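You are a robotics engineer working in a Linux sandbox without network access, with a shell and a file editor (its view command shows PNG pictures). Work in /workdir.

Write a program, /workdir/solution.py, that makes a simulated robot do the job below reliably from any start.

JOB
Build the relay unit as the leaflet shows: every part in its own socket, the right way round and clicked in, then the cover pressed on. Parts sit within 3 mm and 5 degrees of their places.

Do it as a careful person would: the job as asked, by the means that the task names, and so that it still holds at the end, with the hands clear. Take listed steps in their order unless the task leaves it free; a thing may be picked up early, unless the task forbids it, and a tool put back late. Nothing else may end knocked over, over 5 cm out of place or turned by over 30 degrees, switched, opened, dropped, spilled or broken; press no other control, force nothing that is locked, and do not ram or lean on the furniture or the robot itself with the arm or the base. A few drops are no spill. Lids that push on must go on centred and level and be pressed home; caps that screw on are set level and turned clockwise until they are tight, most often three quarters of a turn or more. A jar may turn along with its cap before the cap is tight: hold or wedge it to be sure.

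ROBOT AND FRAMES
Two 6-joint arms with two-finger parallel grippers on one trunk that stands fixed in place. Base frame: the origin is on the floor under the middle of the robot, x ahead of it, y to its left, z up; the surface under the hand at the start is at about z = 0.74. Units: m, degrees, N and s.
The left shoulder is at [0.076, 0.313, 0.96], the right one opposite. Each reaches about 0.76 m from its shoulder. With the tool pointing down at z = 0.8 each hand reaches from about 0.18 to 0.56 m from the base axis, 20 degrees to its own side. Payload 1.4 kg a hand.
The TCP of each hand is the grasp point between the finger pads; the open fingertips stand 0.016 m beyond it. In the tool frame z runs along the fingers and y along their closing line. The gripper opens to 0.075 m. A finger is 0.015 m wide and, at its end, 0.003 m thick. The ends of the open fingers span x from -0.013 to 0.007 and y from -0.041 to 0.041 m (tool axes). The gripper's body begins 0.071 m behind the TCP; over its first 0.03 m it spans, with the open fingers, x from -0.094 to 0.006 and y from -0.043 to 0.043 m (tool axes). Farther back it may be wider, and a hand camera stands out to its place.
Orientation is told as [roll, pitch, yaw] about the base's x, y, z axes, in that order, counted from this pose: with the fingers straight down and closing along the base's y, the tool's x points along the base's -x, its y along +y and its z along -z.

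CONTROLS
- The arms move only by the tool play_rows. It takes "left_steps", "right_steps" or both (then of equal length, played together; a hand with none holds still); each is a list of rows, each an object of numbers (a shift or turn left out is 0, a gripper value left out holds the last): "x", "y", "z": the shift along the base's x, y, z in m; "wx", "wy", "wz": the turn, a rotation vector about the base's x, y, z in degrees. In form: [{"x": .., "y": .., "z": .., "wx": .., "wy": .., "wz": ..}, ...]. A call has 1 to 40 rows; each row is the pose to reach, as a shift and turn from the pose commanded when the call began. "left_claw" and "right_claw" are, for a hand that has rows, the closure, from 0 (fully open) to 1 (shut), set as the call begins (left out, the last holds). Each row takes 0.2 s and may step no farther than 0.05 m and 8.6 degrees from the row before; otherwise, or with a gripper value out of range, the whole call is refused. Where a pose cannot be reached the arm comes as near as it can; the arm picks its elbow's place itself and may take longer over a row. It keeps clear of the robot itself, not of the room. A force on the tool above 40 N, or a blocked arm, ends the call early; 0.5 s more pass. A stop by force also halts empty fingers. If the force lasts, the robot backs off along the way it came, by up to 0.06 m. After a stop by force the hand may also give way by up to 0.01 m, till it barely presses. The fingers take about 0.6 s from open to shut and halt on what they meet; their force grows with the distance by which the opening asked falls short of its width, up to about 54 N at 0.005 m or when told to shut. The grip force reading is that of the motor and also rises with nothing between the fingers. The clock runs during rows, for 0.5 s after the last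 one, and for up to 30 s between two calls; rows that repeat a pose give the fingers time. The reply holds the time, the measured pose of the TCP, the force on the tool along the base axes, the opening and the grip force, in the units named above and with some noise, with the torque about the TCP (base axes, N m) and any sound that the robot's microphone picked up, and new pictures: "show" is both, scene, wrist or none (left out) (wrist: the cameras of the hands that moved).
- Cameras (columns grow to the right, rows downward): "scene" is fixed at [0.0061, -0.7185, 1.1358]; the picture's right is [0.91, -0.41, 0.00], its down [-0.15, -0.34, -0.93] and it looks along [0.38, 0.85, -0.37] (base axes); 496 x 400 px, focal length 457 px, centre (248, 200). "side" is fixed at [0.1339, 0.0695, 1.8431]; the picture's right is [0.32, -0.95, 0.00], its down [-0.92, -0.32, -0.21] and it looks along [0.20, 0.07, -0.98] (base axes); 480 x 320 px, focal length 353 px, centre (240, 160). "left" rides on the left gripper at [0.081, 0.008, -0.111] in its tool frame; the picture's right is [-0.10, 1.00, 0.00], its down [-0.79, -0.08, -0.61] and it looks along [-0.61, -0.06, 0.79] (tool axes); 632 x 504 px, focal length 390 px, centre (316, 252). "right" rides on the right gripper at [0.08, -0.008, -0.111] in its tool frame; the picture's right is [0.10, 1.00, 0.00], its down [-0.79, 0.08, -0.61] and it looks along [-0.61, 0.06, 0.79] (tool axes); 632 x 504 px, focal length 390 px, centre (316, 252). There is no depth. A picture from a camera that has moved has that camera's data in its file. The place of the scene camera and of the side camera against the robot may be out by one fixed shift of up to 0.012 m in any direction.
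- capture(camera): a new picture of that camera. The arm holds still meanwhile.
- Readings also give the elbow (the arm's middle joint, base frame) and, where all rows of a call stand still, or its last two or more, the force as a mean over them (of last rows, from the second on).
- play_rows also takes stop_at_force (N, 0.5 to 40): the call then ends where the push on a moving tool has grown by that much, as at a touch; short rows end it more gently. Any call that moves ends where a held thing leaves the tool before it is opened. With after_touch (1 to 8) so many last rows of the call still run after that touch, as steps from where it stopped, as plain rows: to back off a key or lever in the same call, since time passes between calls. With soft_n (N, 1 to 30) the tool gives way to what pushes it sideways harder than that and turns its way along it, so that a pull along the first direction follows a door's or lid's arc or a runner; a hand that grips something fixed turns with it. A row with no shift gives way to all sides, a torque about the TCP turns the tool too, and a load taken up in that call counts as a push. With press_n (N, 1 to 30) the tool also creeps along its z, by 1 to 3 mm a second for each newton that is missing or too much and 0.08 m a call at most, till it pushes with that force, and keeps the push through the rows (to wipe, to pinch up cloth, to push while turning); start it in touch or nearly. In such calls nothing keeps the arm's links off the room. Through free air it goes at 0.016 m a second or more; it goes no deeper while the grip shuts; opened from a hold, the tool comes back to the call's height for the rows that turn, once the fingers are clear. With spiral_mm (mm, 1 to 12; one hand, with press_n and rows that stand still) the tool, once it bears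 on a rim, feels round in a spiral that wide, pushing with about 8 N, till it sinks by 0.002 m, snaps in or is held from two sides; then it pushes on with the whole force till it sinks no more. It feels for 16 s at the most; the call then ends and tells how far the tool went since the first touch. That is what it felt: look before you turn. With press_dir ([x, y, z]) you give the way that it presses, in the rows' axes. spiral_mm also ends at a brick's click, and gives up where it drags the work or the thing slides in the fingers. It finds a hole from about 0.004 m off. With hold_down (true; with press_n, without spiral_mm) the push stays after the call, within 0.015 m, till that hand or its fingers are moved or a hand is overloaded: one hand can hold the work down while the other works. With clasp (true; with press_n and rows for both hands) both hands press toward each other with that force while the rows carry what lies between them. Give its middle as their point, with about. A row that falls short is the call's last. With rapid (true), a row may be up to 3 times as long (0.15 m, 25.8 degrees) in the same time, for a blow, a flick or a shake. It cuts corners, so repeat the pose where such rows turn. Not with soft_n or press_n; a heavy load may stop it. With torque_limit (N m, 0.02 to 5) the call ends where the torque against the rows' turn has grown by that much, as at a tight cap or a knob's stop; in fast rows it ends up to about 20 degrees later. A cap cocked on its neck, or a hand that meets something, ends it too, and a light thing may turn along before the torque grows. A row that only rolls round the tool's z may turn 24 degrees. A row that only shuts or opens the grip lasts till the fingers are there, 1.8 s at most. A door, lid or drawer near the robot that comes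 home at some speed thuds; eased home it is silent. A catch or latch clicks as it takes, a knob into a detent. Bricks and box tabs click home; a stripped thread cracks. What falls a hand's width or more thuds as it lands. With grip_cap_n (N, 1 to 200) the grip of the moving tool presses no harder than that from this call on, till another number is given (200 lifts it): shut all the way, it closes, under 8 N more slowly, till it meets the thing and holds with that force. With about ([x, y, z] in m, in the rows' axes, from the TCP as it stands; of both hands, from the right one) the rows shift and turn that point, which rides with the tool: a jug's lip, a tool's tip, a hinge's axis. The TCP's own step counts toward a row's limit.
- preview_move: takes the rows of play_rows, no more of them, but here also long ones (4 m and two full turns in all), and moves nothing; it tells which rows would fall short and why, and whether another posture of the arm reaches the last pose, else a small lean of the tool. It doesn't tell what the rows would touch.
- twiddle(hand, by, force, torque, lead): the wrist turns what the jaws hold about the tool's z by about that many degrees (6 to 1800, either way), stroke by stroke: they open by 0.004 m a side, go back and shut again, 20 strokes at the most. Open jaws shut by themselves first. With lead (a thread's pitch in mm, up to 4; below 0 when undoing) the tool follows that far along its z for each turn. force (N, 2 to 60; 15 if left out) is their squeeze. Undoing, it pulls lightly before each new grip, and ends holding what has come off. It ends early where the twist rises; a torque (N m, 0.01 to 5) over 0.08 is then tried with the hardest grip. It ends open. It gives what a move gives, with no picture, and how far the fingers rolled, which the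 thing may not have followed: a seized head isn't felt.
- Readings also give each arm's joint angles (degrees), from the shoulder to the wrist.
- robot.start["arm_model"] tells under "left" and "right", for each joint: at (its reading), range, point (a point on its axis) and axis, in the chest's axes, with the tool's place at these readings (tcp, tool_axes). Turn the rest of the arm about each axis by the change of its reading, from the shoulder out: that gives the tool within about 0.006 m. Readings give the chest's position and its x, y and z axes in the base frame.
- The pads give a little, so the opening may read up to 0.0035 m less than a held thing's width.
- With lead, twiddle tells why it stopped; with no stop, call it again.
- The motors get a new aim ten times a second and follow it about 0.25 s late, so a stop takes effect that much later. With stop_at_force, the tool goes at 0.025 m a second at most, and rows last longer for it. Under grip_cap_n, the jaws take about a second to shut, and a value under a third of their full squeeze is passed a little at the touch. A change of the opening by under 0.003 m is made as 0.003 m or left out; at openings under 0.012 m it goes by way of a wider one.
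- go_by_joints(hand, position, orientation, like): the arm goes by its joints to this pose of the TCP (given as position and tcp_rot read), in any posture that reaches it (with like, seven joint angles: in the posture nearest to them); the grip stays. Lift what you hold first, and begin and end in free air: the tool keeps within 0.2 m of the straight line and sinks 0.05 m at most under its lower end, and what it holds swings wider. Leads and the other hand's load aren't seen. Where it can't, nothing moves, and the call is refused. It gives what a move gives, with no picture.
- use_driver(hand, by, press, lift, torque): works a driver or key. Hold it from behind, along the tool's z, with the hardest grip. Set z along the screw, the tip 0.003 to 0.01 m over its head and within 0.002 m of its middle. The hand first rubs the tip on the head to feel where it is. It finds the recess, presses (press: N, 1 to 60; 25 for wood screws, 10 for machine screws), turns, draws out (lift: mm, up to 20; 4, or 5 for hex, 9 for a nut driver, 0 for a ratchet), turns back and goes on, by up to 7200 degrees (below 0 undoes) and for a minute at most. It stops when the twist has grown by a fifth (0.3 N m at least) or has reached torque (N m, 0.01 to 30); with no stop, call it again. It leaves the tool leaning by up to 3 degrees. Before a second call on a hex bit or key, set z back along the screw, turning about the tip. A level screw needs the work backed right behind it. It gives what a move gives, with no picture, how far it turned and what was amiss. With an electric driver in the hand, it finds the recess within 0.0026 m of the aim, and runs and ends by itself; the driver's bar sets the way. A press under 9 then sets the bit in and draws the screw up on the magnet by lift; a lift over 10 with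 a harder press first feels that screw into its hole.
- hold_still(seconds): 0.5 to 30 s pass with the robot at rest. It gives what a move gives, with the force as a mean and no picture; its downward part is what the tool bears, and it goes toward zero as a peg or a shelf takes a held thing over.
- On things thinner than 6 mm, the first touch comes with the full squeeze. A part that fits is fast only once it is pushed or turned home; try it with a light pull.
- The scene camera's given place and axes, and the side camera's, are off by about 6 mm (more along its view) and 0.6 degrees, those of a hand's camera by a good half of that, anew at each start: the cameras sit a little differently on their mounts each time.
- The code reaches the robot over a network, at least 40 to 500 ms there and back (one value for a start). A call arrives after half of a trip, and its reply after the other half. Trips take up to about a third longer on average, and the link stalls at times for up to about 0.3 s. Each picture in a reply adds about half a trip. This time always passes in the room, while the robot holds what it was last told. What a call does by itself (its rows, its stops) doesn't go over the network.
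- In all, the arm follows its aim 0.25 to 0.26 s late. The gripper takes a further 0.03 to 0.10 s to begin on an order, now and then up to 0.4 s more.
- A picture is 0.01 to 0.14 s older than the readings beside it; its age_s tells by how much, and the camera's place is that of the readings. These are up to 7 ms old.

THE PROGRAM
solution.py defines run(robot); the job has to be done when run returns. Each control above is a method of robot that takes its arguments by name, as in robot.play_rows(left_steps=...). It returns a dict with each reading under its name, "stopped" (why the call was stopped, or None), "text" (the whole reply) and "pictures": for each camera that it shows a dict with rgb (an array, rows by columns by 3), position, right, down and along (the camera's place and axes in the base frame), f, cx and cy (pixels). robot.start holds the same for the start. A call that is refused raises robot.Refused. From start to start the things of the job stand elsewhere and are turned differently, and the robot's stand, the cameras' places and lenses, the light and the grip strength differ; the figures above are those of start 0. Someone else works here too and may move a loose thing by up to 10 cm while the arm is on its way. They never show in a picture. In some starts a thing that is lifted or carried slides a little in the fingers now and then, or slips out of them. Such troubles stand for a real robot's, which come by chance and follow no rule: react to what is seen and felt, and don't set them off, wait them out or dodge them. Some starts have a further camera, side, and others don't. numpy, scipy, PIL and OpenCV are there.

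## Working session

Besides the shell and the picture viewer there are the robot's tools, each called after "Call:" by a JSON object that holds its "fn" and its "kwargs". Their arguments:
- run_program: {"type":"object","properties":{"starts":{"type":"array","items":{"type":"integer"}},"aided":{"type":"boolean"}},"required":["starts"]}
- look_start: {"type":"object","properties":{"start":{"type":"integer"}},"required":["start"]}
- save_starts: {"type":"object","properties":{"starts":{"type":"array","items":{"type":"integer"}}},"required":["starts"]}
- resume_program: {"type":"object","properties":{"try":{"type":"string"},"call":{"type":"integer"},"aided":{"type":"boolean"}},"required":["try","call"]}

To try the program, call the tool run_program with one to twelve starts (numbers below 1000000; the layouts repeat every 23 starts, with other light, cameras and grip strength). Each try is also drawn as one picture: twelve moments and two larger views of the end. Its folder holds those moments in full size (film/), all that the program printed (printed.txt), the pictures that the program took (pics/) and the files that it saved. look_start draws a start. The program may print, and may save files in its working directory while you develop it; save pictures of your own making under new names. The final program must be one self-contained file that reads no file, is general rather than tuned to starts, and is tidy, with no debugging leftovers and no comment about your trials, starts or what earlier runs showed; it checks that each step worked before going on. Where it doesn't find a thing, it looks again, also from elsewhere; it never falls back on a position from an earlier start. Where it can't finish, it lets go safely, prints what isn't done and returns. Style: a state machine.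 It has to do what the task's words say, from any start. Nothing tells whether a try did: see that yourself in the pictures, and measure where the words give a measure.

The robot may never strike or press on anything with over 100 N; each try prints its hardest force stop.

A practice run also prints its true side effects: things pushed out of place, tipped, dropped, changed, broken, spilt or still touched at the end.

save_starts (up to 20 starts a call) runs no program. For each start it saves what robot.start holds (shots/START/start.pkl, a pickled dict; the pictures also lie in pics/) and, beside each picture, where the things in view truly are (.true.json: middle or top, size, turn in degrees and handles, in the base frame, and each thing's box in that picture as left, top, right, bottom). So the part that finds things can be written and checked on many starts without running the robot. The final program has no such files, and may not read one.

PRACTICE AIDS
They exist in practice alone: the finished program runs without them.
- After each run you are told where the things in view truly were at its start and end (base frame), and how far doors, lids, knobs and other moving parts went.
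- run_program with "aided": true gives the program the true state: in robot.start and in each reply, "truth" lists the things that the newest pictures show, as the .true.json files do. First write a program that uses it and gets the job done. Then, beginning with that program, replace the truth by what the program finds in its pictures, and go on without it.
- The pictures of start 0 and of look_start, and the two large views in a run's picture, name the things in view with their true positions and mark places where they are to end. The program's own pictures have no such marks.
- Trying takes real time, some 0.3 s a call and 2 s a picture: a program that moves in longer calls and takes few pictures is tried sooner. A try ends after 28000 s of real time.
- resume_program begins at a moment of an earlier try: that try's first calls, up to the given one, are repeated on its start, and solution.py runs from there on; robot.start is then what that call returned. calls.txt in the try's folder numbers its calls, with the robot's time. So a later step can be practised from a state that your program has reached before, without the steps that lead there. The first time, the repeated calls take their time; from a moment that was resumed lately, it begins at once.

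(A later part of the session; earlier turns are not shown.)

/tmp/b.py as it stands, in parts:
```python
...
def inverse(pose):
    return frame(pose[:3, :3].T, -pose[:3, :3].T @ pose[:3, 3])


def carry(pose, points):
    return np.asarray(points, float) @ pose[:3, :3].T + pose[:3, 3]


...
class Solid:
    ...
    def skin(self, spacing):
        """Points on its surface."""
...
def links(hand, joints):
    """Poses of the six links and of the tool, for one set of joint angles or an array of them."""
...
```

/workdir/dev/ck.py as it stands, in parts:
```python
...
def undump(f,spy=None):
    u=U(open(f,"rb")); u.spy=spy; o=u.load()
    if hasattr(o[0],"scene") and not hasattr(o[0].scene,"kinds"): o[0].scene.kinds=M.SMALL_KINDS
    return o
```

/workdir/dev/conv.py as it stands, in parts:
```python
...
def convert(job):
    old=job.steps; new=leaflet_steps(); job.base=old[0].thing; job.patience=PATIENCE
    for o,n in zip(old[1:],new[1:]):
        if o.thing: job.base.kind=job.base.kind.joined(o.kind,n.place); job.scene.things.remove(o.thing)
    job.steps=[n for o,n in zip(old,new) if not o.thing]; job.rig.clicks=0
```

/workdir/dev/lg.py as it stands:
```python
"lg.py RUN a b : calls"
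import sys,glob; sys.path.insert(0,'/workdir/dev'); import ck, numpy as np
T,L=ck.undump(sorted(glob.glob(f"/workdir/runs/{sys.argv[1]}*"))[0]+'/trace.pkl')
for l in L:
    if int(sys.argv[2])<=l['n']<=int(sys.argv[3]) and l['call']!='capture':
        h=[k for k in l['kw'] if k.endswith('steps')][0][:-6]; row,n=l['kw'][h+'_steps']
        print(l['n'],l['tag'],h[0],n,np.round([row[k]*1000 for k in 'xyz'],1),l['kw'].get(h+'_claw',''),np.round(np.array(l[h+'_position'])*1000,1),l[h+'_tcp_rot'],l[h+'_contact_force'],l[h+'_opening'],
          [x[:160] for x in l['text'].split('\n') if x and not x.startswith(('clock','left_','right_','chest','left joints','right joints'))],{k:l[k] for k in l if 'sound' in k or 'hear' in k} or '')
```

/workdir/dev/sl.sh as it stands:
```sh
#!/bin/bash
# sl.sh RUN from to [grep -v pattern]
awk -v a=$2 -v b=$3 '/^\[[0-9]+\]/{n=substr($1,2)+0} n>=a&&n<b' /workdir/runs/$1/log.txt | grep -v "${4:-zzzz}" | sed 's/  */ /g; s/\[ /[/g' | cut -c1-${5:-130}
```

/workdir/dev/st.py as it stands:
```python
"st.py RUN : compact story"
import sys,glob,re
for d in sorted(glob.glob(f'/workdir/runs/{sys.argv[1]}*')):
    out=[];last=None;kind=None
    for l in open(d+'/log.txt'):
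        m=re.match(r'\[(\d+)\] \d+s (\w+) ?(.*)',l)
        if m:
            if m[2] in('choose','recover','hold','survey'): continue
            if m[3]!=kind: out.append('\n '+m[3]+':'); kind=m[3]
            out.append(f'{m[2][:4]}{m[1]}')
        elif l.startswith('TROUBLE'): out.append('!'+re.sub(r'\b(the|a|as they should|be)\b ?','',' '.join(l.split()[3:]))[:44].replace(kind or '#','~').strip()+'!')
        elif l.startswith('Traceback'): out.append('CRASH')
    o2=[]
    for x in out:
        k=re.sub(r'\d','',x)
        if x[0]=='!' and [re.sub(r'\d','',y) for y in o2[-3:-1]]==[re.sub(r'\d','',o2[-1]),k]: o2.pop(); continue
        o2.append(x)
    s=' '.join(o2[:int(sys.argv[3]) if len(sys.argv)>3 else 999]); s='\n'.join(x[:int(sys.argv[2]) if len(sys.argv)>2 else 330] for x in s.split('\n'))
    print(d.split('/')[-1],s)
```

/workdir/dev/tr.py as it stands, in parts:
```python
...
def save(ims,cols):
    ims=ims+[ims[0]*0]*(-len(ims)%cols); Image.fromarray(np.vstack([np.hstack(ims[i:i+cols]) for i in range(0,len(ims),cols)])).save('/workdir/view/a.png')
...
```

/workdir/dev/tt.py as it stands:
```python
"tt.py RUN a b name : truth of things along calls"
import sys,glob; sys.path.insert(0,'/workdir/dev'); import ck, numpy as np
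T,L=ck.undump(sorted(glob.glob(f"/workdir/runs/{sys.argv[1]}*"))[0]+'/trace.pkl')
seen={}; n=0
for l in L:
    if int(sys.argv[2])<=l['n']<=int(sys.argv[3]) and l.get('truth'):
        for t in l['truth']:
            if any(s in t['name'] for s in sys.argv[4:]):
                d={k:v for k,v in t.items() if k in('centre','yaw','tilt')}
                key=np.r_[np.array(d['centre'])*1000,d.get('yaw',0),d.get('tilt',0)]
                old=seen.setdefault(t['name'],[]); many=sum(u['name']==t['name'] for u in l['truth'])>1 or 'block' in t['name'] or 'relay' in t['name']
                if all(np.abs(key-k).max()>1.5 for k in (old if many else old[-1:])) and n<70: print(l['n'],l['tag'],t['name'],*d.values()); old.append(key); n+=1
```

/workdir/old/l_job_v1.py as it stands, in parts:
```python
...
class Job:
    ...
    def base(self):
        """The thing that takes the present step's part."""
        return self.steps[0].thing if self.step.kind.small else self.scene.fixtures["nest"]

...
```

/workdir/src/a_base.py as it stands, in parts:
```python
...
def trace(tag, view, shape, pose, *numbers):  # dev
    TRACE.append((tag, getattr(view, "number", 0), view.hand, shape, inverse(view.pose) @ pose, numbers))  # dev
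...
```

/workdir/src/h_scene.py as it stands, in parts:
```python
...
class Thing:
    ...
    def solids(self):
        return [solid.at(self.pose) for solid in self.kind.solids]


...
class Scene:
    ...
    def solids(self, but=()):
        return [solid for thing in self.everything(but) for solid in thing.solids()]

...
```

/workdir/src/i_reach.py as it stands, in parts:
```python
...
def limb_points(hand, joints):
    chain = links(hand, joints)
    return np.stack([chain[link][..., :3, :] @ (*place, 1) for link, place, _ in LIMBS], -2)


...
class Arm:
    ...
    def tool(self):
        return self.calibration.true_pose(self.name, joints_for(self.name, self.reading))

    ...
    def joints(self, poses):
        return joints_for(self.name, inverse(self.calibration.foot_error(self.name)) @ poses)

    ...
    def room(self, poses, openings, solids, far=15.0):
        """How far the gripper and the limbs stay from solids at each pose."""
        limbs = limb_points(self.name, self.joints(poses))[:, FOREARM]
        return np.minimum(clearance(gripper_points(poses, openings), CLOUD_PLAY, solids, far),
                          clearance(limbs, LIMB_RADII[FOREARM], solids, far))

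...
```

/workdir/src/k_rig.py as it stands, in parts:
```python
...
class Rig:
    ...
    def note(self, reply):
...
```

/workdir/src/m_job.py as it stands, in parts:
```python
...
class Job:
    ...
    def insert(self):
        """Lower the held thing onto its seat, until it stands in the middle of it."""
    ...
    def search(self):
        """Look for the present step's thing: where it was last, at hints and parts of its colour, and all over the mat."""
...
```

Call:
{"fn": "run_program", "kwargs": {"starts": [253,254,255,256,257,258,259,261,262,263,264,283], "aided": true}}

```text
start 253: the program ran to its end; ended at 1797 s after 963 calls; force stops 0; side effects: none; picture: runs/056_start253/film.png
truly, at the start (base frame, m): relay board middle [0.284, 0.487, 0.769], turned -57.0 degrees; orange relay middle [0.719, 0.421, 0.746], turned 136.0 degrees; red fuse middle [0.258, -0.068, 0.742], turned -7.0 degrees; terminal block middle [0.257, 0.076, 0.747], turned 67.0 degrees; blue relay middle [0.503, 0.389, 0.754], turned -98.0 degrees; yellow fuse middle [0.579, 0.057, 0.742], turned -33.0 degrees; terminal block middle [0.313, 0.081, 0.747], turned -20.0 degrees; blue relay middle [0.485, 0.277, 0.754], turned 90.0 degrees; blue fuse middle [0.499, -0.274, 0.742], turned 88.0 degrees; terminal block middle [0.649, -0.132, 0.747], turned -105.0 degrees; orange relay middle [0.578, 0.421, 0.751], turned -9.0 degrees; green fuse middle [0.598, -0.219, 0.742], turned -145.0 degrees; terminal block middle [0.445, -0.116, 0.755], turned -105.0 degrees; radio module middle [0.581, 0.207, 0.748], turned 94.0 degrees; heat sink middle [0.566, 0.563, 0.75], turned 51.0 degrees; clear cover middle [0.326, -0.225, 0.763], turned 92.0 degrees
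truly, at the end (base frame, m): relay board middle [0.433, 0.15, 0.775], turned -90.0 degrees; orange relay middle [0.433, 0.078, 0.78], turned -91.0 degrees; red fuse middle [0.472, 0.222, 0.775], turned -90.0 degrees; terminal block middle [0.391, 0.109, 0.775], turned -91.0 degrees; blue relay middle [0.433, 0.191, 0.78], turned -90.0 degrees; yellow fuse middle [0.472, 0.191, 0.775], turned 89.0 degrees; terminal block middle [0.391, 0.191, 0.775], turned -90.0 degrees; blue relay middle [0.433, 0.109, 0.781], turned -90.0 degrees; blue fuse middle [0.472, 0.109, 0.775], turned 90.0 degrees; terminal block middle [0.391, 0.078, 0.775], turned -90.0 degrees; orange relay middle [0.433, 0.222, 0.78], turned -90.0 degrees; green fuse middle [0.472, 0.078, 0.775], turned 90.0 degrees; terminal block middle [0.391, 0.222, 0.775], turned -90.0 degrees; radio module middle [0.472, 0.15, 0.773], turned -90.0 degrees; heat sink middle [0.392, 0.15, 0.775], turned -90.0 degrees; clear cover middle [0.433, 0.15, 0.787], turned 90.0 degrees
calls 963 troubles 1 left 0 1885s

start 254: the program ran to its end; ended at 1668 s after 868 calls; force stops 0; side effects: none; picture: runs/056_start254/film.png
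truly, at the start (base frame, m): relay board middle [0.343, 0.224, 0.769], turned -97.0 degrees; orange relay middle [0.404, 0.448, 0.746], turned 36.0 degrees; red fuse middle [0.582, -0.049, 0.742], turned -61.0 degrees; terminal block middle [0.577, -0.273, 0.748], turned -138.0 degrees; blue relay middle [0.498, 0.286, 0.763], turned -94.0 degrees; yellow fuse middle [0.489, -0.355, 0.75], turned -113.0 degrees; terminal block middle [0.433, -0.249, 0.755], turned -74.0 degrees; blue relay middle [0.536, 0.236, 0.754], turned 93.0 degrees; blue fuse middle [0.476, -0.154, 0.747], turned 52.0 degrees; terminal block middle [0.329, -0.071, 0.748], turned 83.0 degrees; orange relay middle [0.501, 0.334, 0.763], turned -94.0 degrees; green fuse middle [0.572, 0.055, 0.742], turned -80.0 degrees; terminal block middle [0.573, -0.317, 0.747], turned -44.0 degrees; radio module middle [0.57, 0.32, 0.756], turned 79.0 degrees; heat sink middle [0.57, 0.156, 0.75], turned 109.0 degrees; clear cover middle [0.304, -0.269, 0.763], turned -115.0 degrees
truly, at the end (base frame, m): relay board middle [0.433, -0.001, 0.775], turned -90.0 degrees; orange relay middle [0.433, -0.073, 0.78], turned -90.0 degrees; red fuse middle [0.472, 0.071, 0.775], turned 90.0 degrees; terminal block middle [0.391, -0.073, 0.775], turned -90.0 degrees; blue relay middle [0.433, 0.04, 0.78], turned -90.0 degrees; yellow fuse middle [0.472, 0.04, 0.775], turned 90.0 degrees; terminal block middle [0.391, 0.071, 0.775], turned -90.0 degrees; blue relay middle [0.433, -0.042, 0.78], turned -90.0 degrees; blue fuse middle [0.472, -0.042, 0.775], turned -90.0 degrees; terminal block middle [0.391, 0.04, 0.775], turned -90.0 degrees; orange relay middle [0.433, 0.071, 0.78], turned -90.0 degrees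; green fuse middle [0.472, -0.073, 0.775], turned 90.0 degrees; terminal block middle [0.391, -0.042, 0.775], turned -90.0 degrees; radio module middle [0.472, -0.001, 0.773], turned -90.0 degrees; heat sink middle [0.392, -0.001, 0.775], turned 90.0 degrees; clear cover middle [0.433, 0.0, 0.787], turned -90.0 degrees
calls 868 troubles 1 left 0 1660s

start 255: the program ran to its end; ended at 2287 s after 1172 calls; force stops 0; side effects: none; picture: runs/056_start255/film.png
truly, at the start (base frame, m): relay board middle [0.333, 0.42, 0.769], turned -90.0 degrees; orange relay middle [0.518, 0.523, 0.751], turned 92.0 degrees; red fuse middle [0.567, 0.082, 0.742], turned 32.0 degrees; terminal block middle [0.652, -0.08, 0.747], turned 103.0 degrees; blue relay middle [0.651, 0.423, 0.746], turned 74.0 degrees; yellow fuse middle [0.366, -0.273, 0.742], turned 170.0 degrees; terminal block middle [0.5, -0.023, 0.755], turned -83.0 degrees; blue relay middle [0.524, 0.305, 0.754], turned -138.0 degrees; blue fuse middle [0.687, -0.121, 0.742], turned 172.0 degrees; terminal block middle [0.541, -0.211, 0.755], turned -113.0 degrees; orange relay middle [0.437, 0.457, 0.754], turned 169.0 degrees; green fuse middle [0.329, 0.166, 0.742], turned 46.0 degrees; terminal block middle [0.6, 0.009, 0.747], turned -125.0 degrees; radio module middle [0.534, 0.425, 0.756], turned 0.0 degrees; heat sink middle [0.233, 0.288, 0.75], turned 165.0 degrees; clear cover middle [0.304, -0.095, 0.763], turned -67.0 degrees
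truly, at the end (base frame, m): relay board middle [0.433, 0.15, 0.775], turned -90.0 degrees; orange relay middle [0.433, 0.078, 0.78], turned -90.0 degrees; red fuse middle [0.472, 0.222, 0.775], turned -90.0 degrees; terminal block middle [0.391, 0.078, 0.775], turned -90.0 degrees; blue relay middle [0.433, 0.109, 0.78], turned -90.0 degrees; yellow fuse middle [0.472, 0.191, 0.775], turned -90.0 degrees; terminal block middle [0.391, 0.222, 0.775], turned -90.0 degrees; blue relay middle [0.433, 0.191, 0.78], turned -90.0 degrees; blue fuse middle [0.472, 0.109, 0.775], turned 89.0 degrees; terminal block middle [0.391, 0.191, 0.775], turned -91.0 degrees; orange relay middle [0.433, 0.225, 0.781], turned -90.0 degrees; green fuse middle [0.472, 0.078, 0.775], turned -90.0 degrees; terminal block middle [0.391, 0.109, 0.775], turned -90.0 degrees; radio module middle [0.472, 0.15, 0.773], turned -90.0 degrees; heat sink middle [0.392, 0.15, 0.775], turned 91.0 degrees; clear cover middle [0.433, 0.15, 0.787], turned -90.0 degrees
calls 1172 troubles 2 left 0 2047s

start 256: the program ran to its end; ended at 2031 s after 1057 calls; force stops 0; side effects: none; picture: runs/056_start256/film.png
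truly, at the start (base frame, m): relay board middle [0.265, 0.336, 0.769], turned 94.0 degrees; orange relay middle [0.416, 0.473, 0.753], turned -173.0 degrees; red fuse middle [0.349, -0.029, 0.747], turned 48.0 degrees; terminal block middle [0.313, 0.174, 0.747], turned -17.0 degrees; blue relay middle [0.514, 0.346, 0.754], turned -177.0 degrees; terminal block middle [0.463, -0.058, 0.747], turned -170.0 degrees; blue relay middle [0.493, 0.288, 0.754], turned -35.0 degrees; blue fuse middle [0.511, -0.243, 0.75], turned -66.0 degrees; terminal block middle [0.627, -0.233, 0.747], turned -22.0 degrees; orange relay middle [0.428, 0.419, 0.754], turned 174.0 degrees; green fuse middle [0.654, -0.181, 0.742], turned -144.0 degrees; terminal block middle [0.576, 0.062, 0.747], turned 124.0 degrees; radio module middle [0.555, 0.433, 0.756], turned -11.0 degrees; heat sink middle [0.483, 0.496, 0.754], turned 107.0 degrees; clear cover middle [0.327, -0.183, 0.763], turned 114.0 degrees; relay unit housing middle [0.433, 0.1, 0.76], turned -90.0 degrees
truly, at the end (base frame, m): relay board middle [0.433, 0.101, 0.775], turned -90.0 degrees; orange relay middle [0.433, 0.028, 0.78], turned -90.0 degrees; red fuse middle [0.472, 0.173, 0.775], turned -90.0 degrees; terminal block middle [0.391, 0.029, 0.775], turned -91.0 degrees; blue relay middle [0.433, 0.06, 0.78], turned -91.0 degrees; yellow fuse middle [0.472, 0.142, 0.775], turned 90.0 degrees; terminal block middle [0.391, 0.173, 0.775], turned -90.0 degrees; blue relay middle [0.433, 0.142, 0.78], turned -90.0 degrees; blue fuse middle [0.472, 0.06, 0.775], turned 90.0 degrees; terminal block middle [0.391, 0.142, 0.775], turned -90.0 degrees; orange relay middle [0.433, 0.173, 0.78], turned -90.0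 degrees; terminal block middle [0.391, 0.06, 0.775], turned -90.0 degrees; radio module middle [0.472, 0.101, 0.773], turned -90.0 degrees; heat sink middle [0.392, 0.101, 0.775], turned 89.0 degrees; clear cover middle [0.433, 0.1, 0.787], turned 90.0 degrees; board rest middle [0.3, 0.398, 0.748], turned -91.0 degrees
calls 1057 troubles 1 left 0 2111s

start 257: the program ran to its end; ended at 2161 s after 1208 calls; force stops 0; side effects: none; picture: runs/056_start257/film.png
truly, at the start (base frame, m): relay board middle [0.362, 0.248, 0.767], turned 170.0 degrees; orange relay middle [0.541, 0.41, 0.746], turned 64.0 degrees; red fuse middle [0.529, -0.237, 0.75], turned 171.0 degrees; terminal block middle [0.605, 0.134, 0.747], turned 2.0 degrees; blue relay middle [0.53, 0.217, 0.754], turned -45.0 degrees; yellow fuse middle [0.385, -0.126, 0.742], turned 104.0 degrees; terminal block middle [0.545, -0.307, 0.755], turned -78.0 degrees; blue relay middle [0.49, 0.2, 0.763], turned -92.0 degrees; blue fuse middle [0.597, -0.165, 0.75], turned -116.0 degrees; terminal block middle [0.721, -0.311, 0.747], turned -144.0 degrees; orange relay middle [0.661, 0.353, 0.746], turned -144.0 degrees; green fuse middle [0.766, -0.232, 0.742], turned -88.0 degrees; terminal block middle [0.446, -0.27, 0.747], turned -106.0 degrees; radio module middle [0.602, 0.216, 0.751], turned -69.0 degrees; heat sink middle [0.451, 0.139, 0.75], turned 175.0 degrees; clear cover middle [0.339, -0.297, 0.763], turned -86.0 degrees
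truly, at the end (base frame, m): relay board middle [0.484, 0.0, 0.775], turned -90.0 degrees; orange relay middle [0.484, 0.072, 0.78], turned -89.0 degrees; terminal block middle [0.442, -0.041, 0.775], turned -90.0 degrees; blue relay middle [0.484, -0.041, 0.78], turned -90.0 degrees; blue relay middle [0.484, 0.041, 0.78], turned -90.0 degrees; blue fuse middle [0.523, -0.041, 0.775], turned 90.0 degrees; terminal block middle [0.442, -0.072, 0.775], turned -91.0 degrees; orange relay middle [0.484, -0.072, 0.78], turned -90.0 degrees; terminal block middle [0.442, 0.072, 0.775], turned -90.0 degrees; radio module middle [0.523, 0.0, 0.773], turned -89.0 degrees; heat sink middle [0.443, 0.0, 0.775], turned 90.0 degrees; clear cover middle [0.483, 0.0, 0.787], turned 90.0 degrees; board rest middle [0.356, 0.281, 0.748], turned -92.0 degrees; relay holder middle [0.52, 0.271, 0.746], turned -92.0 degrees; fuse holder middle [0.548, -0.265, 0.747], turned -90.0 degrees
calls 1208 troubles 0 left 0 2035s

start 258: the program ran to its end; ended at 1624 s after 966 calls; force stops 0; side effects: none; picture: runs/056_start258/film.png
truly, at the start (base frame, m): relay board middle [0.335, 0.208, 0.769], turned -74.0 degrees; orange relay middle [0.484, 0.343, 0.752], turned 85.0 degrees; red fuse middle [0.351, -0.159, 0.742], turned 127.0 degrees; terminal block middle [0.601, -0.092, 0.747], turned -107.0 degrees; blue relay middle [0.461, 0.207, 0.752], turned 175.0 degrees; yellow fuse middle [0.306, -0.144, 0.742], turned -47.0 degrees; terminal block middle [0.638, -0.063, 0.747], turned -30.0 degrees; blue relay middle [0.538, 0.109, 0.751], turned -88.0 degrees; blue fuse middle [0.538, -0.348, 0.75], turned 85.0 degrees; terminal block middle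 [0.713, -0.294, 0.747], turned 102.0 degrees; orange relay middle [0.51, 0.252, 0.763], turned -94.0 degrees; green fuse middle [0.611, -0.488, 0.742], turned -154.0 degrees; terminal block middle [0.426, -0.194, 0.747], turned -21.0 degrees; radio module middle [0.581, 0.135, 0.756], turned -100.0 degrees; heat sink middle [0.664, 0.252, 0.75], turned -99.0 degrees; clear cover middle [0.359, -0.432, 0.763], turned 0.0 degrees
truly, at the end (base frame, m): relay board middle [0.483, -0.05, 0.775], turned -90.0 degrees; orange relay middle [0.483, -0.122, 0.78], turned -90.0 degrees; red fuse middle [0.522, 0.022, 0.775], turned 90.0 degrees; terminal block middle [0.441, -0.09, 0.775], turned -91.0 degrees; blue relay middle [0.483, -0.009, 0.78], turned -90.0 degrees; yellow fuse middle [0.522, -0.009, 0.775], turned -91.0 degrees; terminal block middle [0.441, -0.008, 0.775], turned -90.0 degrees; blue relay middle [0.483, -0.091, 0.78], turned -90.0 degrees; blue fuse middle [0.522, -0.091, 0.775], turned 90.0 degrees; terminal block middle [0.441, -0.121, 0.775], turned -90.0 degrees; orange relay middle [0.483, 0.022, 0.78], turned -91.0 degrees; green fuse middle [0.522, -0.122, 0.775], turned -90.0 degrees; terminal block middle [0.441, 0.023, 0.775], turned -90.0 degrees; radio module middle [0.522, -0.05, 0.773], turned -90.0 degrees; heat sink middle [0.442, -0.049, 0.775], turned -91.0 degrees; clear cover middle [0.483, -0.05, 0.787], turned 90.0 degrees
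hand_over: the fingers did not close on the terminal block as they should
calls 966 troubles 0 left 0 1736s

start 259: the program ran to its end; ended at 2057 s after 1032 calls; force stops 0; side effects: none; picture: runs/056_start259/film.png
truly, at the start (base frame, m): relay board middle [0.333, 0.174, 0.769], turned 113.0 degrees; orange relay middle [0.478, 0.283, 0.753], turned -180.0 degrees; red fuse middle [0.561, -0.26, 0.75], turned -166.0 degrees; terminal block middle [0.422, -0.229, 0.747], turned -91.0 degrees; blue relay middle [0.479, 0.187, 0.753], turned -180.0 degrees; yellow fuse middle [0.464, -0.408, 0.742], turned -122.0 degrees; terminal block middle [0.565, -0.483, 0.747], turned 79.0 degrees; blue relay middle [0.563, 0.146, 0.754], turned -93.0 degrees; blue fuse middle [0.572, -0.363, 0.75], turned 77.0 degrees; terminal block middle [0.33, -0.181, 0.747], turned 64.0 degrees; orange relay middle [0.64, 0.223, 0.746], turned 65.0 degrees; green fuse middle [0.623, -0.433, 0.742], turned 159.0 degrees; terminal block middle [0.545, -0.409, 0.755], turned -134.0 degrees; radio module middle [0.628, 0.261, 0.749], turned -180.0 degrees; heat sink middle [0.588, 0.082, 0.75], turned -48.0 degrees; clear cover middle [0.363, -0.363, 0.763], turned -94.0 degrees
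truly, at the end (base frame, m): relay board middle [0.484, -0.05, 0.775], turned -90.0 degrees; orange relay middle [0.484, 0.022, 0.78], turned -90.0 degrees; red fuse middle [0.523, 0.022, 0.775], turned 90.0 degrees; terminal block middle [0.442, 0.022, 0.775], turned -90.0 degrees; blue relay middle [0.484, -0.009, 0.78], turned -89.0 degrees; yellow fuse middle [0.523, -0.009, 0.775], turned -89.0 degrees; terminal block middle [0.442, -0.122, 0.775], turned -90.0 degrees; blue relay middle [0.484, -0.091, 0.78], turned -90.0 degrees; blue fuse middle [0.523, -0.091, 0.775], turned 90.0 degrees; terminal block middle [0.442, -0.091, 0.775], turned -90.0 degrees; orange relay middle [0.484, -0.122, 0.78], turned -90.0 degrees; green fuse middle [0.523, -0.122, 0.775], turned 90.0 degrees; terminal block middle [0.442, -0.009, 0.775], turned -90.0 degrees; radio module middle [0.523, -0.05, 0.773], turned -90.0 degrees; heat sink middle [0.443, -0.05, 0.775], turned -90.0 degrees; clear cover middle [0.483, -0.05, 0.787], turned 90.0 degrees
calls 1032 troubles 2 left 0 1951s

start 261: the program ran to its end; ended at 1877 s after 1023 calls; force stops 0; side effects: none; picture: runs/056_start261/film.png
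truly, at the start (base frame, m): relay board middle [0.313, 0.434, 0.768], turned 101.0 degrees; orange relay middle [0.439, 0.442, 0.746], turned -68.0 degrees; red fuse middle [0.304, 0.107, 0.742], turned 26.0 degrees; terminal block middle [0.44, -0.188, 0.755], turned -16.0 degrees; blue relay middle [0.497, 0.321, 0.754], turned 149.0 degrees; yellow fuse middle [0.583, -0.016, 0.742], turned -148.0 degrees; terminal block middle [0.307, -0.07, 0.747], turned 139.0 degrees; blue relay middle [0.587, 0.116, 0.746], turned -113.0 degrees; blue fuse middle [0.349, -0.078, 0.749], turned 142.0 degrees; terminal block middle [0.333, 0.013, 0.747], turned -147.0 degrees; orange relay middle [0.714, 0.319, 0.746], turned -8.0 degrees; green fuse middle [0.519, -0.371, 0.742], turned 85.0 degrees; terminal block middle [0.617, -0.261, 0.747], turned 44.0 degrees; radio module middle [0.598, 0.312, 0.748], turned 117.0 degrees; heat sink middle [0.472, 0.179, 0.755], turned 81.0 degrees; clear cover middle [0.311, -0.272, 0.763], turned -112.0 degrees
truly, at the end (base frame, m): relay board middle [0.432, 0.05, 0.775], turned -90.0 degrees; orange relay middle [0.432, 0.122, 0.78], turned -89.0 degrees; red fuse middle [0.471, 0.122, 0.775], turned -90.0 degrees; terminal block middle [0.39, 0.122, 0.775], turned -90.0 degrees; blue relay middle [0.432, 0.009, 0.78], turned -90.0 degrees; yellow fuse middle [0.471, 0.091, 0.775], turned 90.0 degrees; terminal block middle [0.39, 0.091, 0.775], turned -90.0 degrees; blue relay middle [0.432, 0.091, 0.78], turned -90.0 degrees; terminal block middle [0.39, 0.009, 0.775], turned -89.0 degrees; orange relay middle [0.432, -0.022, 0.78], turned -89.0 degrees; green fuse middle [0.471, -0.022, 0.775], turned 90.0 degrees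; terminal block middle [0.39, -0.022, 0.775], turned -90.0 degrees; radio module middle [0.471, 0.05, 0.773], turned -90.0 degrees; heat sink middle [0.391, 0.05, 0.775], turned 90.0 degrees; clear cover middle [0.432, 0.05, 0.787], turned -90.0 degrees; board rest middle [0.297, 0.36, 0.748], turned -90.0 degrees
hand_over: the blue relay does not look to the other hand as it should
calls 1023 troubles 2 left 0 2070s

start 262: the program ran to its end; ended at 3087 s after 1503 calls; force stops 0; side effects: none; picture: runs/056_start262/film.png
truly, at the start (base frame, m): relay board middle [0.36, 0.32, 0.766], turned 175.0 degrees; orange relay middle [0.756, 0.422, 0.746], turned 103.0 degrees; red fuse middle [0.747, -0.31, 0.742], turned 60.0 degrees; terminal block middle [0.357, -0.067, 0.747], turned 33.0 degrees; blue relay middle [0.612, 0.296, 0.754], turned 166.0 degrees; yellow fuse middle [0.396, -0.13, 0.742], turned 127.0 degrees; terminal block middle [0.545, -0.253, 0.755], turned 90.0 degrees; blue relay middle [0.639, 0.219, 0.754], turned -158.0 degrees; blue fuse middle [0.702, -0.244, 0.742], turned 72.0 degrees; terminal block middle [0.673, -0.348, 0.747], turned 169.0 degrees; orange relay middle [0.516, 0.323, 0.751], turned 161.0 degrees; green fuse middle [0.534, -0.173, 0.75], turned -134.0 degrees; terminal block middle [0.521, -0.095, 0.748], turned 170.0 degrees; radio module middle [0.687, 0.337, 0.748], turned -170.0 degrees; heat sink middle [0.362, 0.15, 0.75], turned 163.0 degrees; clear cover middle [0.383, -0.301, 0.763], turned -79.0 degrees
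truly, at the end (base frame, m): relay board middle [0.533, 0.05, 0.775], turned -90.0 degrees; orange relay middle [0.533, -0.022, 0.78], turned -90.0 degrees; red fuse middle [0.572, 0.122, 0.775], turned 89.0 degrees; terminal block middle [0.491, 0.122, 0.775], turned -90.0 degrees; blue relay middle [0.533, 0.091, 0.78], turned -90.0 degrees; yellow fuse middle [0.572, 0.091, 0.775], turned -90.0 degrees; terminal block middle [0.491, 0.091, 0.775], turned -90.0 degrees; blue relay middle [0.533, 0.009, 0.781], turned -91.0 degrees; blue fuse middle [0.572, 0.009, 0.775], turned 92.0 degrees; terminal block middle [0.491, -0.022, 0.775], turned -90.0 degrees; orange relay middle [0.533, 0.122, 0.78], turned -90.0 degrees; radio module middle [0.572, 0.05, 0.773], turned -90.0 degrees; heat sink middle [0.492, 0.05, 0.775], turned 89.0 degrees; clear cover middle [0.533, 0.05, 0.787], turned 90.0 degrees; board rest middle [0.39, 0.341, 0.748], turned -92.0 degrees; fuse holder middle [0.553, -0.262, 0.747], turned -89.0 degrees
calls 1503 troubles 1 left 0 2440s

start 263: the program ran to its end; ended at 2145 s after 1191 calls; force stops 0; side effects: none; picture: runs/056_start263/film.png
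truly, at the start (base frame, m): relay board middle [0.401, 0.278, 0.766], turned -13.0 degrees; orange relay middle [0.64, 0.474, 0.746], turned 176.0 degrees; red fuse middle [0.399, 0.026, 0.742], turned -114.0 degrees; terminal block middle [0.335, 0.094, 0.747], turned 11.0 degrees; blue relay middle [0.57, 0.291, 0.763], turned -90.0 degrees; yellow fuse middle [0.357, -0.014, 0.742], turned -83.0 degrees; terminal block middle [0.624, -0.104, 0.755], turned 61.0 degrees; blue relay middle [0.671, 0.165, 0.746], turned -28.0 degrees; blue fuse middle [0.516, -0.214, 0.742], turned 168.0 degrees; terminal block middle [0.438, -0.002, 0.748], turned 104.0 degrees; orange relay middle [0.623, 0.326, 0.754], turned -89.0 degrees; green fuse middle [0.563, -0.218, 0.746], turned -122.0 degrees; terminal block middle [0.772, -0.342, 0.747], turned -22.0 degrees; radio module middle [0.669, 0.059, 0.748], turned 172.0 degrees; heat sink middle [0.761, 0.358, 0.75], turned 145.0 degrees; clear cover middle [0.429, -0.345, 0.763], turned -91.0 degrees
truly, at the end (base frame, m): relay board middle [0.534, 0.05, 0.775], turned -90.0 degrees; orange relay middle [0.533, -0.022, 0.78], turned -90.0 degrees; red fuse middle [0.573, 0.122, 0.775], turned -90.0 degrees; terminal block middle [0.491, -0.022, 0.775], turned -90.0 degrees; blue relay middle [0.534, 0.091, 0.78], turned -90.0 degrees; yellow fuse middle [0.573, 0.091, 0.775], turned -90.0 degrees; terminal block middle [0.492, 0.091, 0.775], turned -91.0 degrees; blue relay middle [0.533, 0.009, 0.78], turned -90.0 degrees; blue fuse middle [0.572, 0.009, 0.775], turned -92.0 degrees; terminal block middle [0.492, 0.122, 0.775], turned -90.0 degrees; orange relay middle [0.534, 0.122, 0.78], turned -90.0 degrees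; green fuse middle [0.572, -0.022, 0.775], turned 90.0 degrees; terminal block middle [0.491, 0.009, 0.775], turned -90.0 degrees; radio module middle [0.573, 0.05, 0.773], turned -90.0 degrees; heat sink middle [0.493, 0.05, 0.775], turned -90.0 degrees; clear cover middle [0.533, 0.05, 0.787], turned 90.0 degrees
calls 1191 troubles 0 left 0 2042s

start 264: the program ran to its end; ended at 1909 s after 1067 calls; force stops 0; side effects: none; picture: runs/056_start264/film.png
truly, at the start (base frame, m): relay board middle [0.326, 0.154, 0.765], turned 91.0 degrees; orange relay middle [0.742, 0.327, 0.746], turned -168.0 degrees; red fuse middle [0.59, -0.182, 0.742], turned -21.0 degrees; terminal block middle [0.361, -0.083, 0.747], turned 61.0 degrees; blue relay middle [0.645, 0.139, 0.746], turned -169.0 degrees; yellow fuse middle [0.619, -0.259, 0.75], turned 59.0 degrees; terminal block middle [0.714, -0.292, 0.747], turned 28.0 degrees; blue relay middle [0.588, 0.098, 0.751], turned -90.0 degrees; blue fuse middle [0.478, -0.361, 0.742], turned -149.0 degrees; terminal block middle [0.557, -0.276, 0.755], turned 33.0 degrees; orange relay middle [0.688, 0.235, 0.746], turned 133.0 degrees; green fuse middle [0.586, -0.126, 0.742], turned -61.0 degrees; terminal block middle [0.394, -0.434, 0.747], turned 159.0 degrees; radio module middle [0.506, 0.332, 0.751], turned 48.0 degrees; heat sink middle [0.298, -0.068, 0.75], turned 30.0 degrees; clear cover middle [0.36, -0.288, 0.763], turned 82.0 degrees
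truly, at the end (base frame, m): relay board middle [0.484, -0.051, 0.775], turned -90.0 degrees; orange relay middle [0.484, -0.123, 0.78], turned -90.0 degrees; red fuse middle [0.523, 0.021, 0.775], turned 90.0 degrees; terminal block middle [0.442, -0.01, 0.775], turned -90.0 degrees; blue relay middle [0.484, -0.092, 0.78], turned -90.0 degrees; yellow fuse middle [0.523, -0.01, 0.775], turned -90.0 degrees; terminal block middle [0.442, -0.123, 0.775], turned -90.0 degrees; blue relay middle [0.484, -0.01, 0.78], turned -90.0 degrees; terminal block middle [0.442, -0.092, 0.775], turned -90.0 degrees; orange relay middle [0.484, 0.021, 0.78], turned -90.0 degrees; green fuse middle [0.523, -0.123, 0.775], turned -90.0 degrees; terminal block middle [0.442, 0.021, 0.775], turned -90.0 degrees; radio module middle [0.523, -0.051, 0.773], turned -90.0 degrees; heat sink middle [0.443, -0.051, 0.775], turned 90.0 degrees; clear cover middle [0.483, -0.05, 0.787], turned 90.0 degrees; board rest middle [0.382, 0.254, 0.748], turned -88.0 degrees
hand_over: the hands did not meet
calls 1067 troubles 1 left 0 1813s

start 283: the program ran to its end; ended at 3402 s after 1674 calls; force stops 0; side effects: none; picture: runs/056_start283/film.png
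truly, at the start (base frame, m): relay board middle [0.418, 0.469, 0.766], turned -81.0 degrees; orange relay middle [0.637, 0.463, 0.754], turned 126.0 degrees; red fuse middle [0.429, 0.104, 0.742], turned -70.0 degrees; terminal block middle [0.394, -0.061, 0.747], turned -88.0 degrees; blue relay middle [0.57, 0.341, 0.763], turned -90.0 degrees; yellow fuse middle [0.632, 0.041, 0.742], turned 111.0 degrees; terminal block middle [0.342, -0.081, 0.747], turned 46.0 degrees; blue relay middle [0.559, 0.256, 0.754], turned -90.0 degrees; blue fuse middle [0.795, -0.233, 0.742], turned -108.0 degrees; terminal block middle [0.408, -0.008, 0.747], turned 115.0 degrees; orange relay middle [0.753, 0.395, 0.746], turned 65.0 degrees; green fuse middle [0.704, -0.09, 0.742], turned -140.0 degrees; terminal block middle [0.701, 0.083, 0.747], turned 60.0 degrees; radio module middle [0.662, 0.527, 0.748], turned 53.0 degrees; heat sink middle [0.347, 0.139, 0.75], turned -84.0 degrees; clear cover middle [0.414, -0.262, 0.763], turned 81.0 degrees
truly, at the end (base frame, m): relay board middle [0.533, 0.1, 0.775], turned -90.0 degrees; orange relay middle [0.533, 0.172, 0.78], turned -91.0 degrees; red fuse middle [0.572, 0.173, 0.775], turned 90.0 degrees; terminal block middle [0.491, 0.172, 0.775], turned -90.0 degrees; blue relay middle [0.533, 0.141, 0.78], turned -90.0 degrees; yellow fuse middle [0.572, 0.142, 0.775], turned -90.0 degrees; terminal block middle [0.491, 0.141, 0.775], turned -90.0 degrees; blue relay middle [0.533, 0.059, 0.78], turned -90.0 degrees; blue fuse middle [0.572, 0.06, 0.775], turned 90.0 degrees; terminal block middle [0.491, 0.059, 0.775], turned -90.0 degrees; orange relay middle [0.533, 0.028, 0.781], turned -90.0 degrees; green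 fuse middle [0.572, 0.029, 0.775], turned -91.0 degrees; terminal block middle [0.491, 0.028, 0.775], turned -90.0 degrees; radio module middle [0.572, 0.101, 0.773], turned -90.0 degrees; heat sink middle [0.492, 0.1, 0.775], turned -90.0 degrees; clear cover middle [0.533, 0.1, 0.787], turned 90.0 degrees
hand_over: the orange relay does not look to the other hand as it should
calls 1674 troubles 1 left 0 2548s
```

```bash
cd /workdir; python dev/chk.py 056 | cut -c1-250; python dev/st.py 056_start255 900
```

```text
056_start253
   15
   (('relay', -41), 'good till', (292, 'push'), 'then', (293, 'release'), 'last', (2, 0.0, np.float64(781.0)))
056_start254 15
056_start255
   15
   (('relay', 72), 'good till', (1018, 'pick'), 'then', (1019, 'pick'), 'last', (12, 0.0, np.float64(781.0)))
056_start256 15
056_start257 15
056_start258 15
056_start259 15
056_start261 15
056_start262
   15
   (('relay', -41), 'good till', (300, 'push'), 'then', (301, 'release'), 'last', (1, -1.0, np.float64(781.0)))
056_start263 15
056_start264 15
056_start283
   15
   (('relay', -72), 'good till', (1669, 'push'), 'then', (1670, 'release'), 'last', (1, 0.0, np.float64(781.0)))
056_start255 
 board: insp32 pick34 inse45 push59 rele62 
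 orange relay: resu66 insp69 pick73 set_88 insp94 pick97 hand108 inse124 push132 rele135 
 blue relay: insp138 pick142 set_153 insp159 pick162 hand173 inse195 push205 rele208 insp211 pick215 hand224 inse243 !~ did not find its seat! set_288 insp294 pick296 inse307 push323 rele326 
 orange relay: insp329 pick333 hand346 inse368 push374 rele377 
 red fuse: insp380 pick385 put_398 sear402 insp404 pick407 set_419 insp425 pick428 hand441 inse466 push474 rele477 
 yellow fuse: insp480 pick485 hand496 inse518 push526 rele529 
 blue fuse: insp532 pick537 drag537 insp559 pick563 hand580 inse602 push612 rele615 
 green fuse: insp618 pick623 put_633 sear637 insp640 pick647 hand659 inse681 push691 rele694 
 terminal block: insp697 pick702 hand713 inse738 push750 rele753 insp756 pick759 hand772 inse791 push809 rele812 insp815 pick818 drag818 insp840 insp842 pick846 hand858 inse883 push893 rele896 insp899 pick901 drag901 insp923 insp925 pick929 set_940 insp946 pick950 hand961 inse989 push1003 rele1006 
 heat sink: insp1009 pick1013 !left arm was stopped: stopped in row 8 (left! insp1032 pick1034 put_1046 sear1050 insp1052 pick1055 hand1068 inse1090 push1106 rele1109 
 radio module: insp1112 pick1116 inse1125 push1133 rele1136 
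 cover: insp1139 pick1142 inse1156 push1162 rele1167 
 : fini1170
```

```bash
cd /workdir; dev/sl.sh 056_start255 1009 1034 'xxxx' 250; python dev/lg.py 056_start255 1013 1032 | cut -c1-330; python dev/tt.py 056_start255 1009 1170 "orange relay" | cut -c1-120
```

```text
[1009] 1851s choose heat sink
[1009] 1851s inspect heat sink
 tray rest 0.83 427 [0.5 1.8 -0. ] 0.25
 first 59.86 0.74 [-0. 1. 0.] [233.5 288. 754.1]
 review 316.33 0.91 [-0. -0. 1.]
[1013] 1862s pick heat sink
 plan left set down 10.16 tilt 44.58 grasp 0.26 20.00 0.00
 thing heat sink 0.92 [0.6 1.1 -0.7 0.2 -0.8 -0.3]
 thing heat sink 0.92 [0.4 -0.9 0. 0.3 0.1 0.2]
 close in 14 [-4.7 2.4 -9.9] 1.44 0.64
 thing heat sink 0.92 [0.1 0.1 0. 0.3 -0.1 0.1]
 close in 14 [-4.9 1.3 -9.2] 1.18 0.89
 thing heat sink 0.92 [-0.2 0.1 0. 0.4 0.4 0.2]
 close in 14 [-4.8 0.8 -7.7] 1.68 0.72
 thing heat sink 0.92 [0.3 0.1 0.1 0.1 0.2 0.2]
 close in 14 [-4.9 0.6 -7.1] 1.96 0.60
 thing heat sink 0.91 [0.9 0.5 -0.5 -0.4 -0.8 -0.3]
 close in 14 [-3.9 -1.7 -4.7] 2.93 1.64
 thing heat sink 0.91 [1.9 0.2 -1.6 -0.4 -0.6 -0. ]
 close in 14 [-4.2 -2.4 -6.4] 3.54 1.21
TROUBLE 1029 pick the left arm was stopped: stopped in row 8 (left hand): the arm was blocked (forearm on something outside); the commanded pose is now the measured one
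[1029] 1893s recover heat sink
 lifted [0.5 -1.6 -14. ]
 lifted [0.8 -1.1 -5.8]
[1032] 1895s choose heat sink
[1032] 1895s inspect heat sink
 first 314.55 0.92 [-0. -0. 1.] [231.6 288.8 750. ]
1014 pick l 1 [0. 0. 0.] 0.5466666666666666 [249.9 289.2 802.1] [27.0, -16.2, 82.8] [0.4, -1.0, -0.3] 0.0338 [] 
1015 pick l 18 [-5.8 -5.1  0.5]  [242.2 282.  803.2] [-2.0, 47.2, -14.6] [-1.5, 1.3, 1.5] 0.0338 [] 
1017 pick l 7 [ -4.9   2.  -15.4]  [242.7 283.6 797.8] [-2.9, 47.4, -15.5] [-3.2, -1.2, 7.1] 0.0338 ['the left forearm leant on something, up to 10 N'] 
1019 pick l 7 [-3.7  2.1 -8. ]  [242.8 284.7 797.1] [-3.0, 47.3, -15.6] [-2.5, -0.1, 8.2] 0.0338 ['the left forearm leant on something, up to 16 N'] 
1021 pick l 7 [-3.7  1.  -7.4]  [242.8 285.3 795.5] [-3.5, 47.1, -15.7] [-1.6, -0.8, 11.7] 0.0338 ['the left forearm leant on something, up to 21 N'] 
1023 pick l 7 [-3.7  0.7 -6.1]  [242.5 285.5 795. ] [-3.9, 47.1, -15.9] [-2.9, -0.9, 14.8] 0.0338 ['the left forearm leant on something, up to 24 N'] 
1025 pick l 7 [-3.9  0.5 -5.7]  [240.8 287.5 792.3] [-4.3, 47.0, -15.1] [-2.4, 0.2, 16.2] 0.0338 ['the left forearm leant on something, up to 26 N'] 
1027 pick l 7 [-3.1 -1.7 -3.9]  [239.6 288.2 792.4] [-3.9, 48.0, -15.2] [-3.5, 1.9, 18.2] 0.0338 ['the left forearm leant on something, up to 28 N'] 
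1029 pick l 9 [ -8.9  -0.8 -20.9]  [236.5 288.4 804.8] [-4.0, 49.9, -15.0] [-0.9, 1.7, 3.1] 0.0338 ['the left forearm leant on something, up to 42 N', 'hardest press of base, trunk or arm so far: 42 N', 'stops so far: 1', 'stopped in row 8 (left hand): the arm was blocked (forearm on something outside); the commanded pose is now
1030 recover l 4 [-0.  0. -0.]  [236.7 288.5 804.5] [-3.9, 49.8, -15.0] [-2.2, 0.7, 3.8] 0.0338 ['the left forearm leant on something, up to 5 N', 'hardest press of base, trunk or arm so far: 42 N', 'stops so far: 1'] 
1031 recover l 7 [15.6  0.2 34.7]  [252.3 287.1 825.3] [-3.7, 48.7, -14.8] [1.0, 0.4, -0.4] 0.0338 ['the left forearm leant on something, up to 5 N', 'hardest press of base, trunk or arm so far: 42 N', 'stops so far: 1'] 
1032 recover l 4 [-0.1  0.9  8.5]  [252.7 287.6 833.6] [-3.8, 49.0, -14.9] [-0.5, 0.0, 0.0] 0.0338 ['hardest press of base, trunk or arm so far: 42 N', 'stops so far: 1'] 
1009 release orange relay [0.433, 0.078, 0.78] -90.0 0
1009 release orange relay [0.433, 0.222, 0.78] -90.0 0
1019 pick orange relay [0.434, 0.223, 0.78] -91.0 3
1021 pick orange relay [0.434, 0.224, 0.78] -90.0 7
1023 pick orange relay [0.433, 0.078, 0.782] -90.0 1
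1024 pick orange relay [0.434, 0.224, 0.78] -90.0 9
1025 pick orange relay [0.434, 0.082, 0.799] -90.0 8
1025 pick orange relay [0.434, 0.228, 0.78] -90.0 23
1027 pick orange relay [0.434, 0.081, 0.796] -90.0 6
1029 pick orange relay [0.434, 0.225, 0.781] -90.0 14
1134 push orange relay [0.434, 0.225, 0.781] -90.0 12
```

```bash
cd /workdir; cat > /tmp/g.py <<'EOF'
import sys; sys.path.insert(0,'/workdir/dev'); import ck
import glob,re,collections,numpy as np
for f in sorted(glob.glob('runs/0[45]*/trace.pkl')):
    try: T,L=ck.undump(f)
    except Exception as e: continue
    ev=[(l['n'],l['tag'],m.group(1),int(m.group(2))) for l in L for m in [re.search(r'the (\w+ \w+(?: \w+)?) leant on .*?up to (\d+) N',l.get('text') or '')] if m]
    if ev: print(f[5:17],len(ev),ev[:5],'max',max(e[3] for e in ev))
EOF
python /tmp/g.py | cut -c1-260; grep -n "JOINT_AXES\|def links" -A6 src/e_arm.py | head -50 | cut -c1-170
```

```text
056_start255 9 [(1017, 'pick', 'left forearm', 10), (1019, 'pick', 'left forearm', 16), (1021, 'pick', 'left forearm', 21), (1023, 'pick', 'left forearm', 24), (1025, 'pick', 'left forearm', 26)] max 42
7:JOINT_AXES = ((2, 1), (1, 1), (1, 1), (1, 1), (0, -1), (2, 1))
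8-JOINT_PLACES = ((60, 300, 960), (20, 0, 0), (0, 0, 264), (-60, 0, 245), (0, 0, 74), (0, 0, 0))
9-UPPER_ARM, FOREARM_LENGTH, STRAIGHT = 264.0, math.hypot(60, 245), math.degrees(math.atan2(60, 245))
10-TOOL_PLACE = np.array([44.0, 0.0, 166.3])
11-LINK_MASSES = ((1, (0, 0, 132), 1.2), (2, (-50, 0, 125), 1.0), (3, (0, 0, 60), 0.45), (4, (0, 0, 10), 0.4),
12-               (5, (0, 0, 70), 0.7))
13-JOINT_STIFFNESS = np.array([80.0, 80.0, 80.0, 10.0, 10.0, 10.0])
--
30:def links(hand, joints):
31-    """Poses of the six links and of the tool, for one set of joint angles or an array of them."""
32-    poses, pose = [], np.eye(4)
33:    for number, ((axis, sign), place) in enumerate(zip(JOINT_AXES, JOINT_PLACES)):
34-        pose = pose @ shift(*(place if number else shoulder(hand))) @ spins(axis, sign * joints[..., number])
35-        poses.append(pose)
36-    return poses + [pose @ shift(*TOOL_PLACE)]
37-
38-
39-def joints_for(hand, poses, loss=None):
--
64:    axes = np.stack([sign * link[..., :3, axis] for link, (axis, sign) in zip(chain, JOINT_AXES)], -2)
65-    return axes, np.stack([link[..., :3, 3] for link in chain[:6]], -2)
66-
67-
68-def jacobian(chain):
69-    """Step of the tool for one degree of each joint."""
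70-    (axes, points), rot = joint_lines(chain), chain[-1][..., :3, :3]
```

```bash
cd /workdir; ls runs/056_start255/ck | sort -n | awk -F_ '$1>1005 && $1<1035'; cat > /tmp/g.py <<'EOF'
import sys; sys.path.insert(0,'/workdir/dev'); import ck
from m_job import *
np.set_printoptions(precision=1,suppress=True,linewidth=170)
job,name,n=ck.undump('runs/056_start255/ck/1029_recover.pkl')
T,L=ck.undump('runs/056_start255/trace.pkl'); by={l['n']:l for l in L}
arm=job.arms['left']
relay=np.array([(433+x,222+y,z) for x in(-7,7) for y in (-7,7) for z in (795,)])
print([ (s.low,s.high) for s in job.base.solids() if s.high[2]>785][:6])
for n in (1015,1017,1021,1027):
    job.rig.note({**by[n]})
    j=arm.joints(arm.tool[None]); ch=links('left',j)
    print(n,'joints',j[0],'room',arm.room(arm.tool[None],arm.opening,job.scene.solids([job.thing]),40))
    pts=limb_points('left',j)[0]
    if n==1017:
        print(pts)
        sol=[s for s in job.base.solids() if s.high[2]>785]
        sk=np.concatenate([s.skin(4) for s in sol]); sk=sk[sk[:,2]>790]; sk=sk[sk[:,1]>205]
        for k in (2,3,4,6):
            loc=carry(inverse(ch[k][0]),sk); i=np.argsort(np.linalg.norm(loc[:,:2]-((-55,0) if k==2 else (0,0)),axis=1))[:3]; print(k,loc[i].ravel())
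EOF
python /tmp/g.py; python - <<'EOF'
from PIL import Image
import glob
print(sorted(glob.glob('/workdir/runs/056_start255/film/*')))
EOF
```

```text
1006_release.pkl
1009_choose.pkl
1009_inspect.pkl
1013_pick.pkl
1029_recover.pkl
1032_choose.pkl
1032_inspect.pkl
1034_pick.pkl
[(array([421. , 137.5, 764. ]), array([445.1, 165.9, 788.3])), (array([417.9, 216.8, 766.1]), array([447.4, 230.5, 798.4])), (array([418.1, 185.8, 765.7]), array([447.6, 199.5, 798. ])), (array([418.6, 103.8, 764.7]), array([448.1, 117.5, 797. ])), (array([418.7,  72.8, 764.4]), array([448.3,  86.5, 796.7])), (array([469.1, 214.4, 772.5]), array([474.1, 233.4, 785. ]))]
1015 joints [ -9.9  50.4 105.   69.7   4.2   3.4] room [10]
1017 joints [ -9.5  51.6 104.6  69.2   4.2   4.2] room [10]
[[ 187.9  278.5 1047. ]
 [ 234.2  270.7 1084.3]
 [ 283.6  262.4 1124.1]
 [ 353.2  250.7 1100.7]
 [ 377.1  246.7 1045.8]
 [ 401.1  242.6  990.9]
 [ 435.5  236.9  924.4]
 [ 383.6  245.6  872.4]
 [ 326.4  261.3  816.8]
 [ 261.3  279.5  932.6]]
2 [-20.6  -4.7 365.5 -21.1  -7.9 365.8 -21.6 -11.2 366.1]
3 [-78.3  -9.7 100.1 -78.7 -13.   99.7 -79.1 -16.2  99.3]
4 [-78.3 -11.6  25.3 -78.7 -14.8  24.7 -79.1 -18.   24.1]
6 [-122.9   -5.8 -141.  -123.6   -9.  -141.6 -124.3  -12.1 -142.2]
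1021 joints [ -9.   51.7 104.7  68.6   4.1   4.7] room [8]
1027 joints [ -8.2  52.6 105.   68.4   4.    4.9] room [3]
['/workdir/runs/056_start255/film/00_0s.png', '/workdir/runs/056_start255/film/01_45s.png', '/workdir/runs/056_start255/film/02_116s.png', '/workdir/runs/056_start255/film/03_214s.png', '/workdir/runs/056_start255/film/04_347s.png', '/workdir/runs/056_start255/film/05_540s.png', '/workdir/runs/056_start255/film/06_785s.png', '/workdir/runs/056_start255/film/07_969s.png', '/workdir/runs/056_start255/film/08_1196s.png', '/workdir/runs/056_start255/film/09_1560s.png', '/workdir/runs/056_start255/film/10_1924s.png', '/workdir/runs/056_start255/film/11_2287s.png']
```

```bash
cd /workdir; python - <<'EOF'
from PIL import Image
fs=['runs/056_start255/film/%s.png'%s for s in ('10_1924s','08_1196s','05_540s')]
ims=[Image.open(f).convert('RGB') for f in fs]; print([i.size for i in ims])
W=sum(i.size[0] for i in ims); o=Image.new('RGB',(W,ims[0].size[1])); x=0
for i in ims: o.paste(i,(x,0)); x+=i.size[0]
o.save('view/a.png')
EOF
```

```text
[(640, 400), (640, 400), (640, 400)]
```

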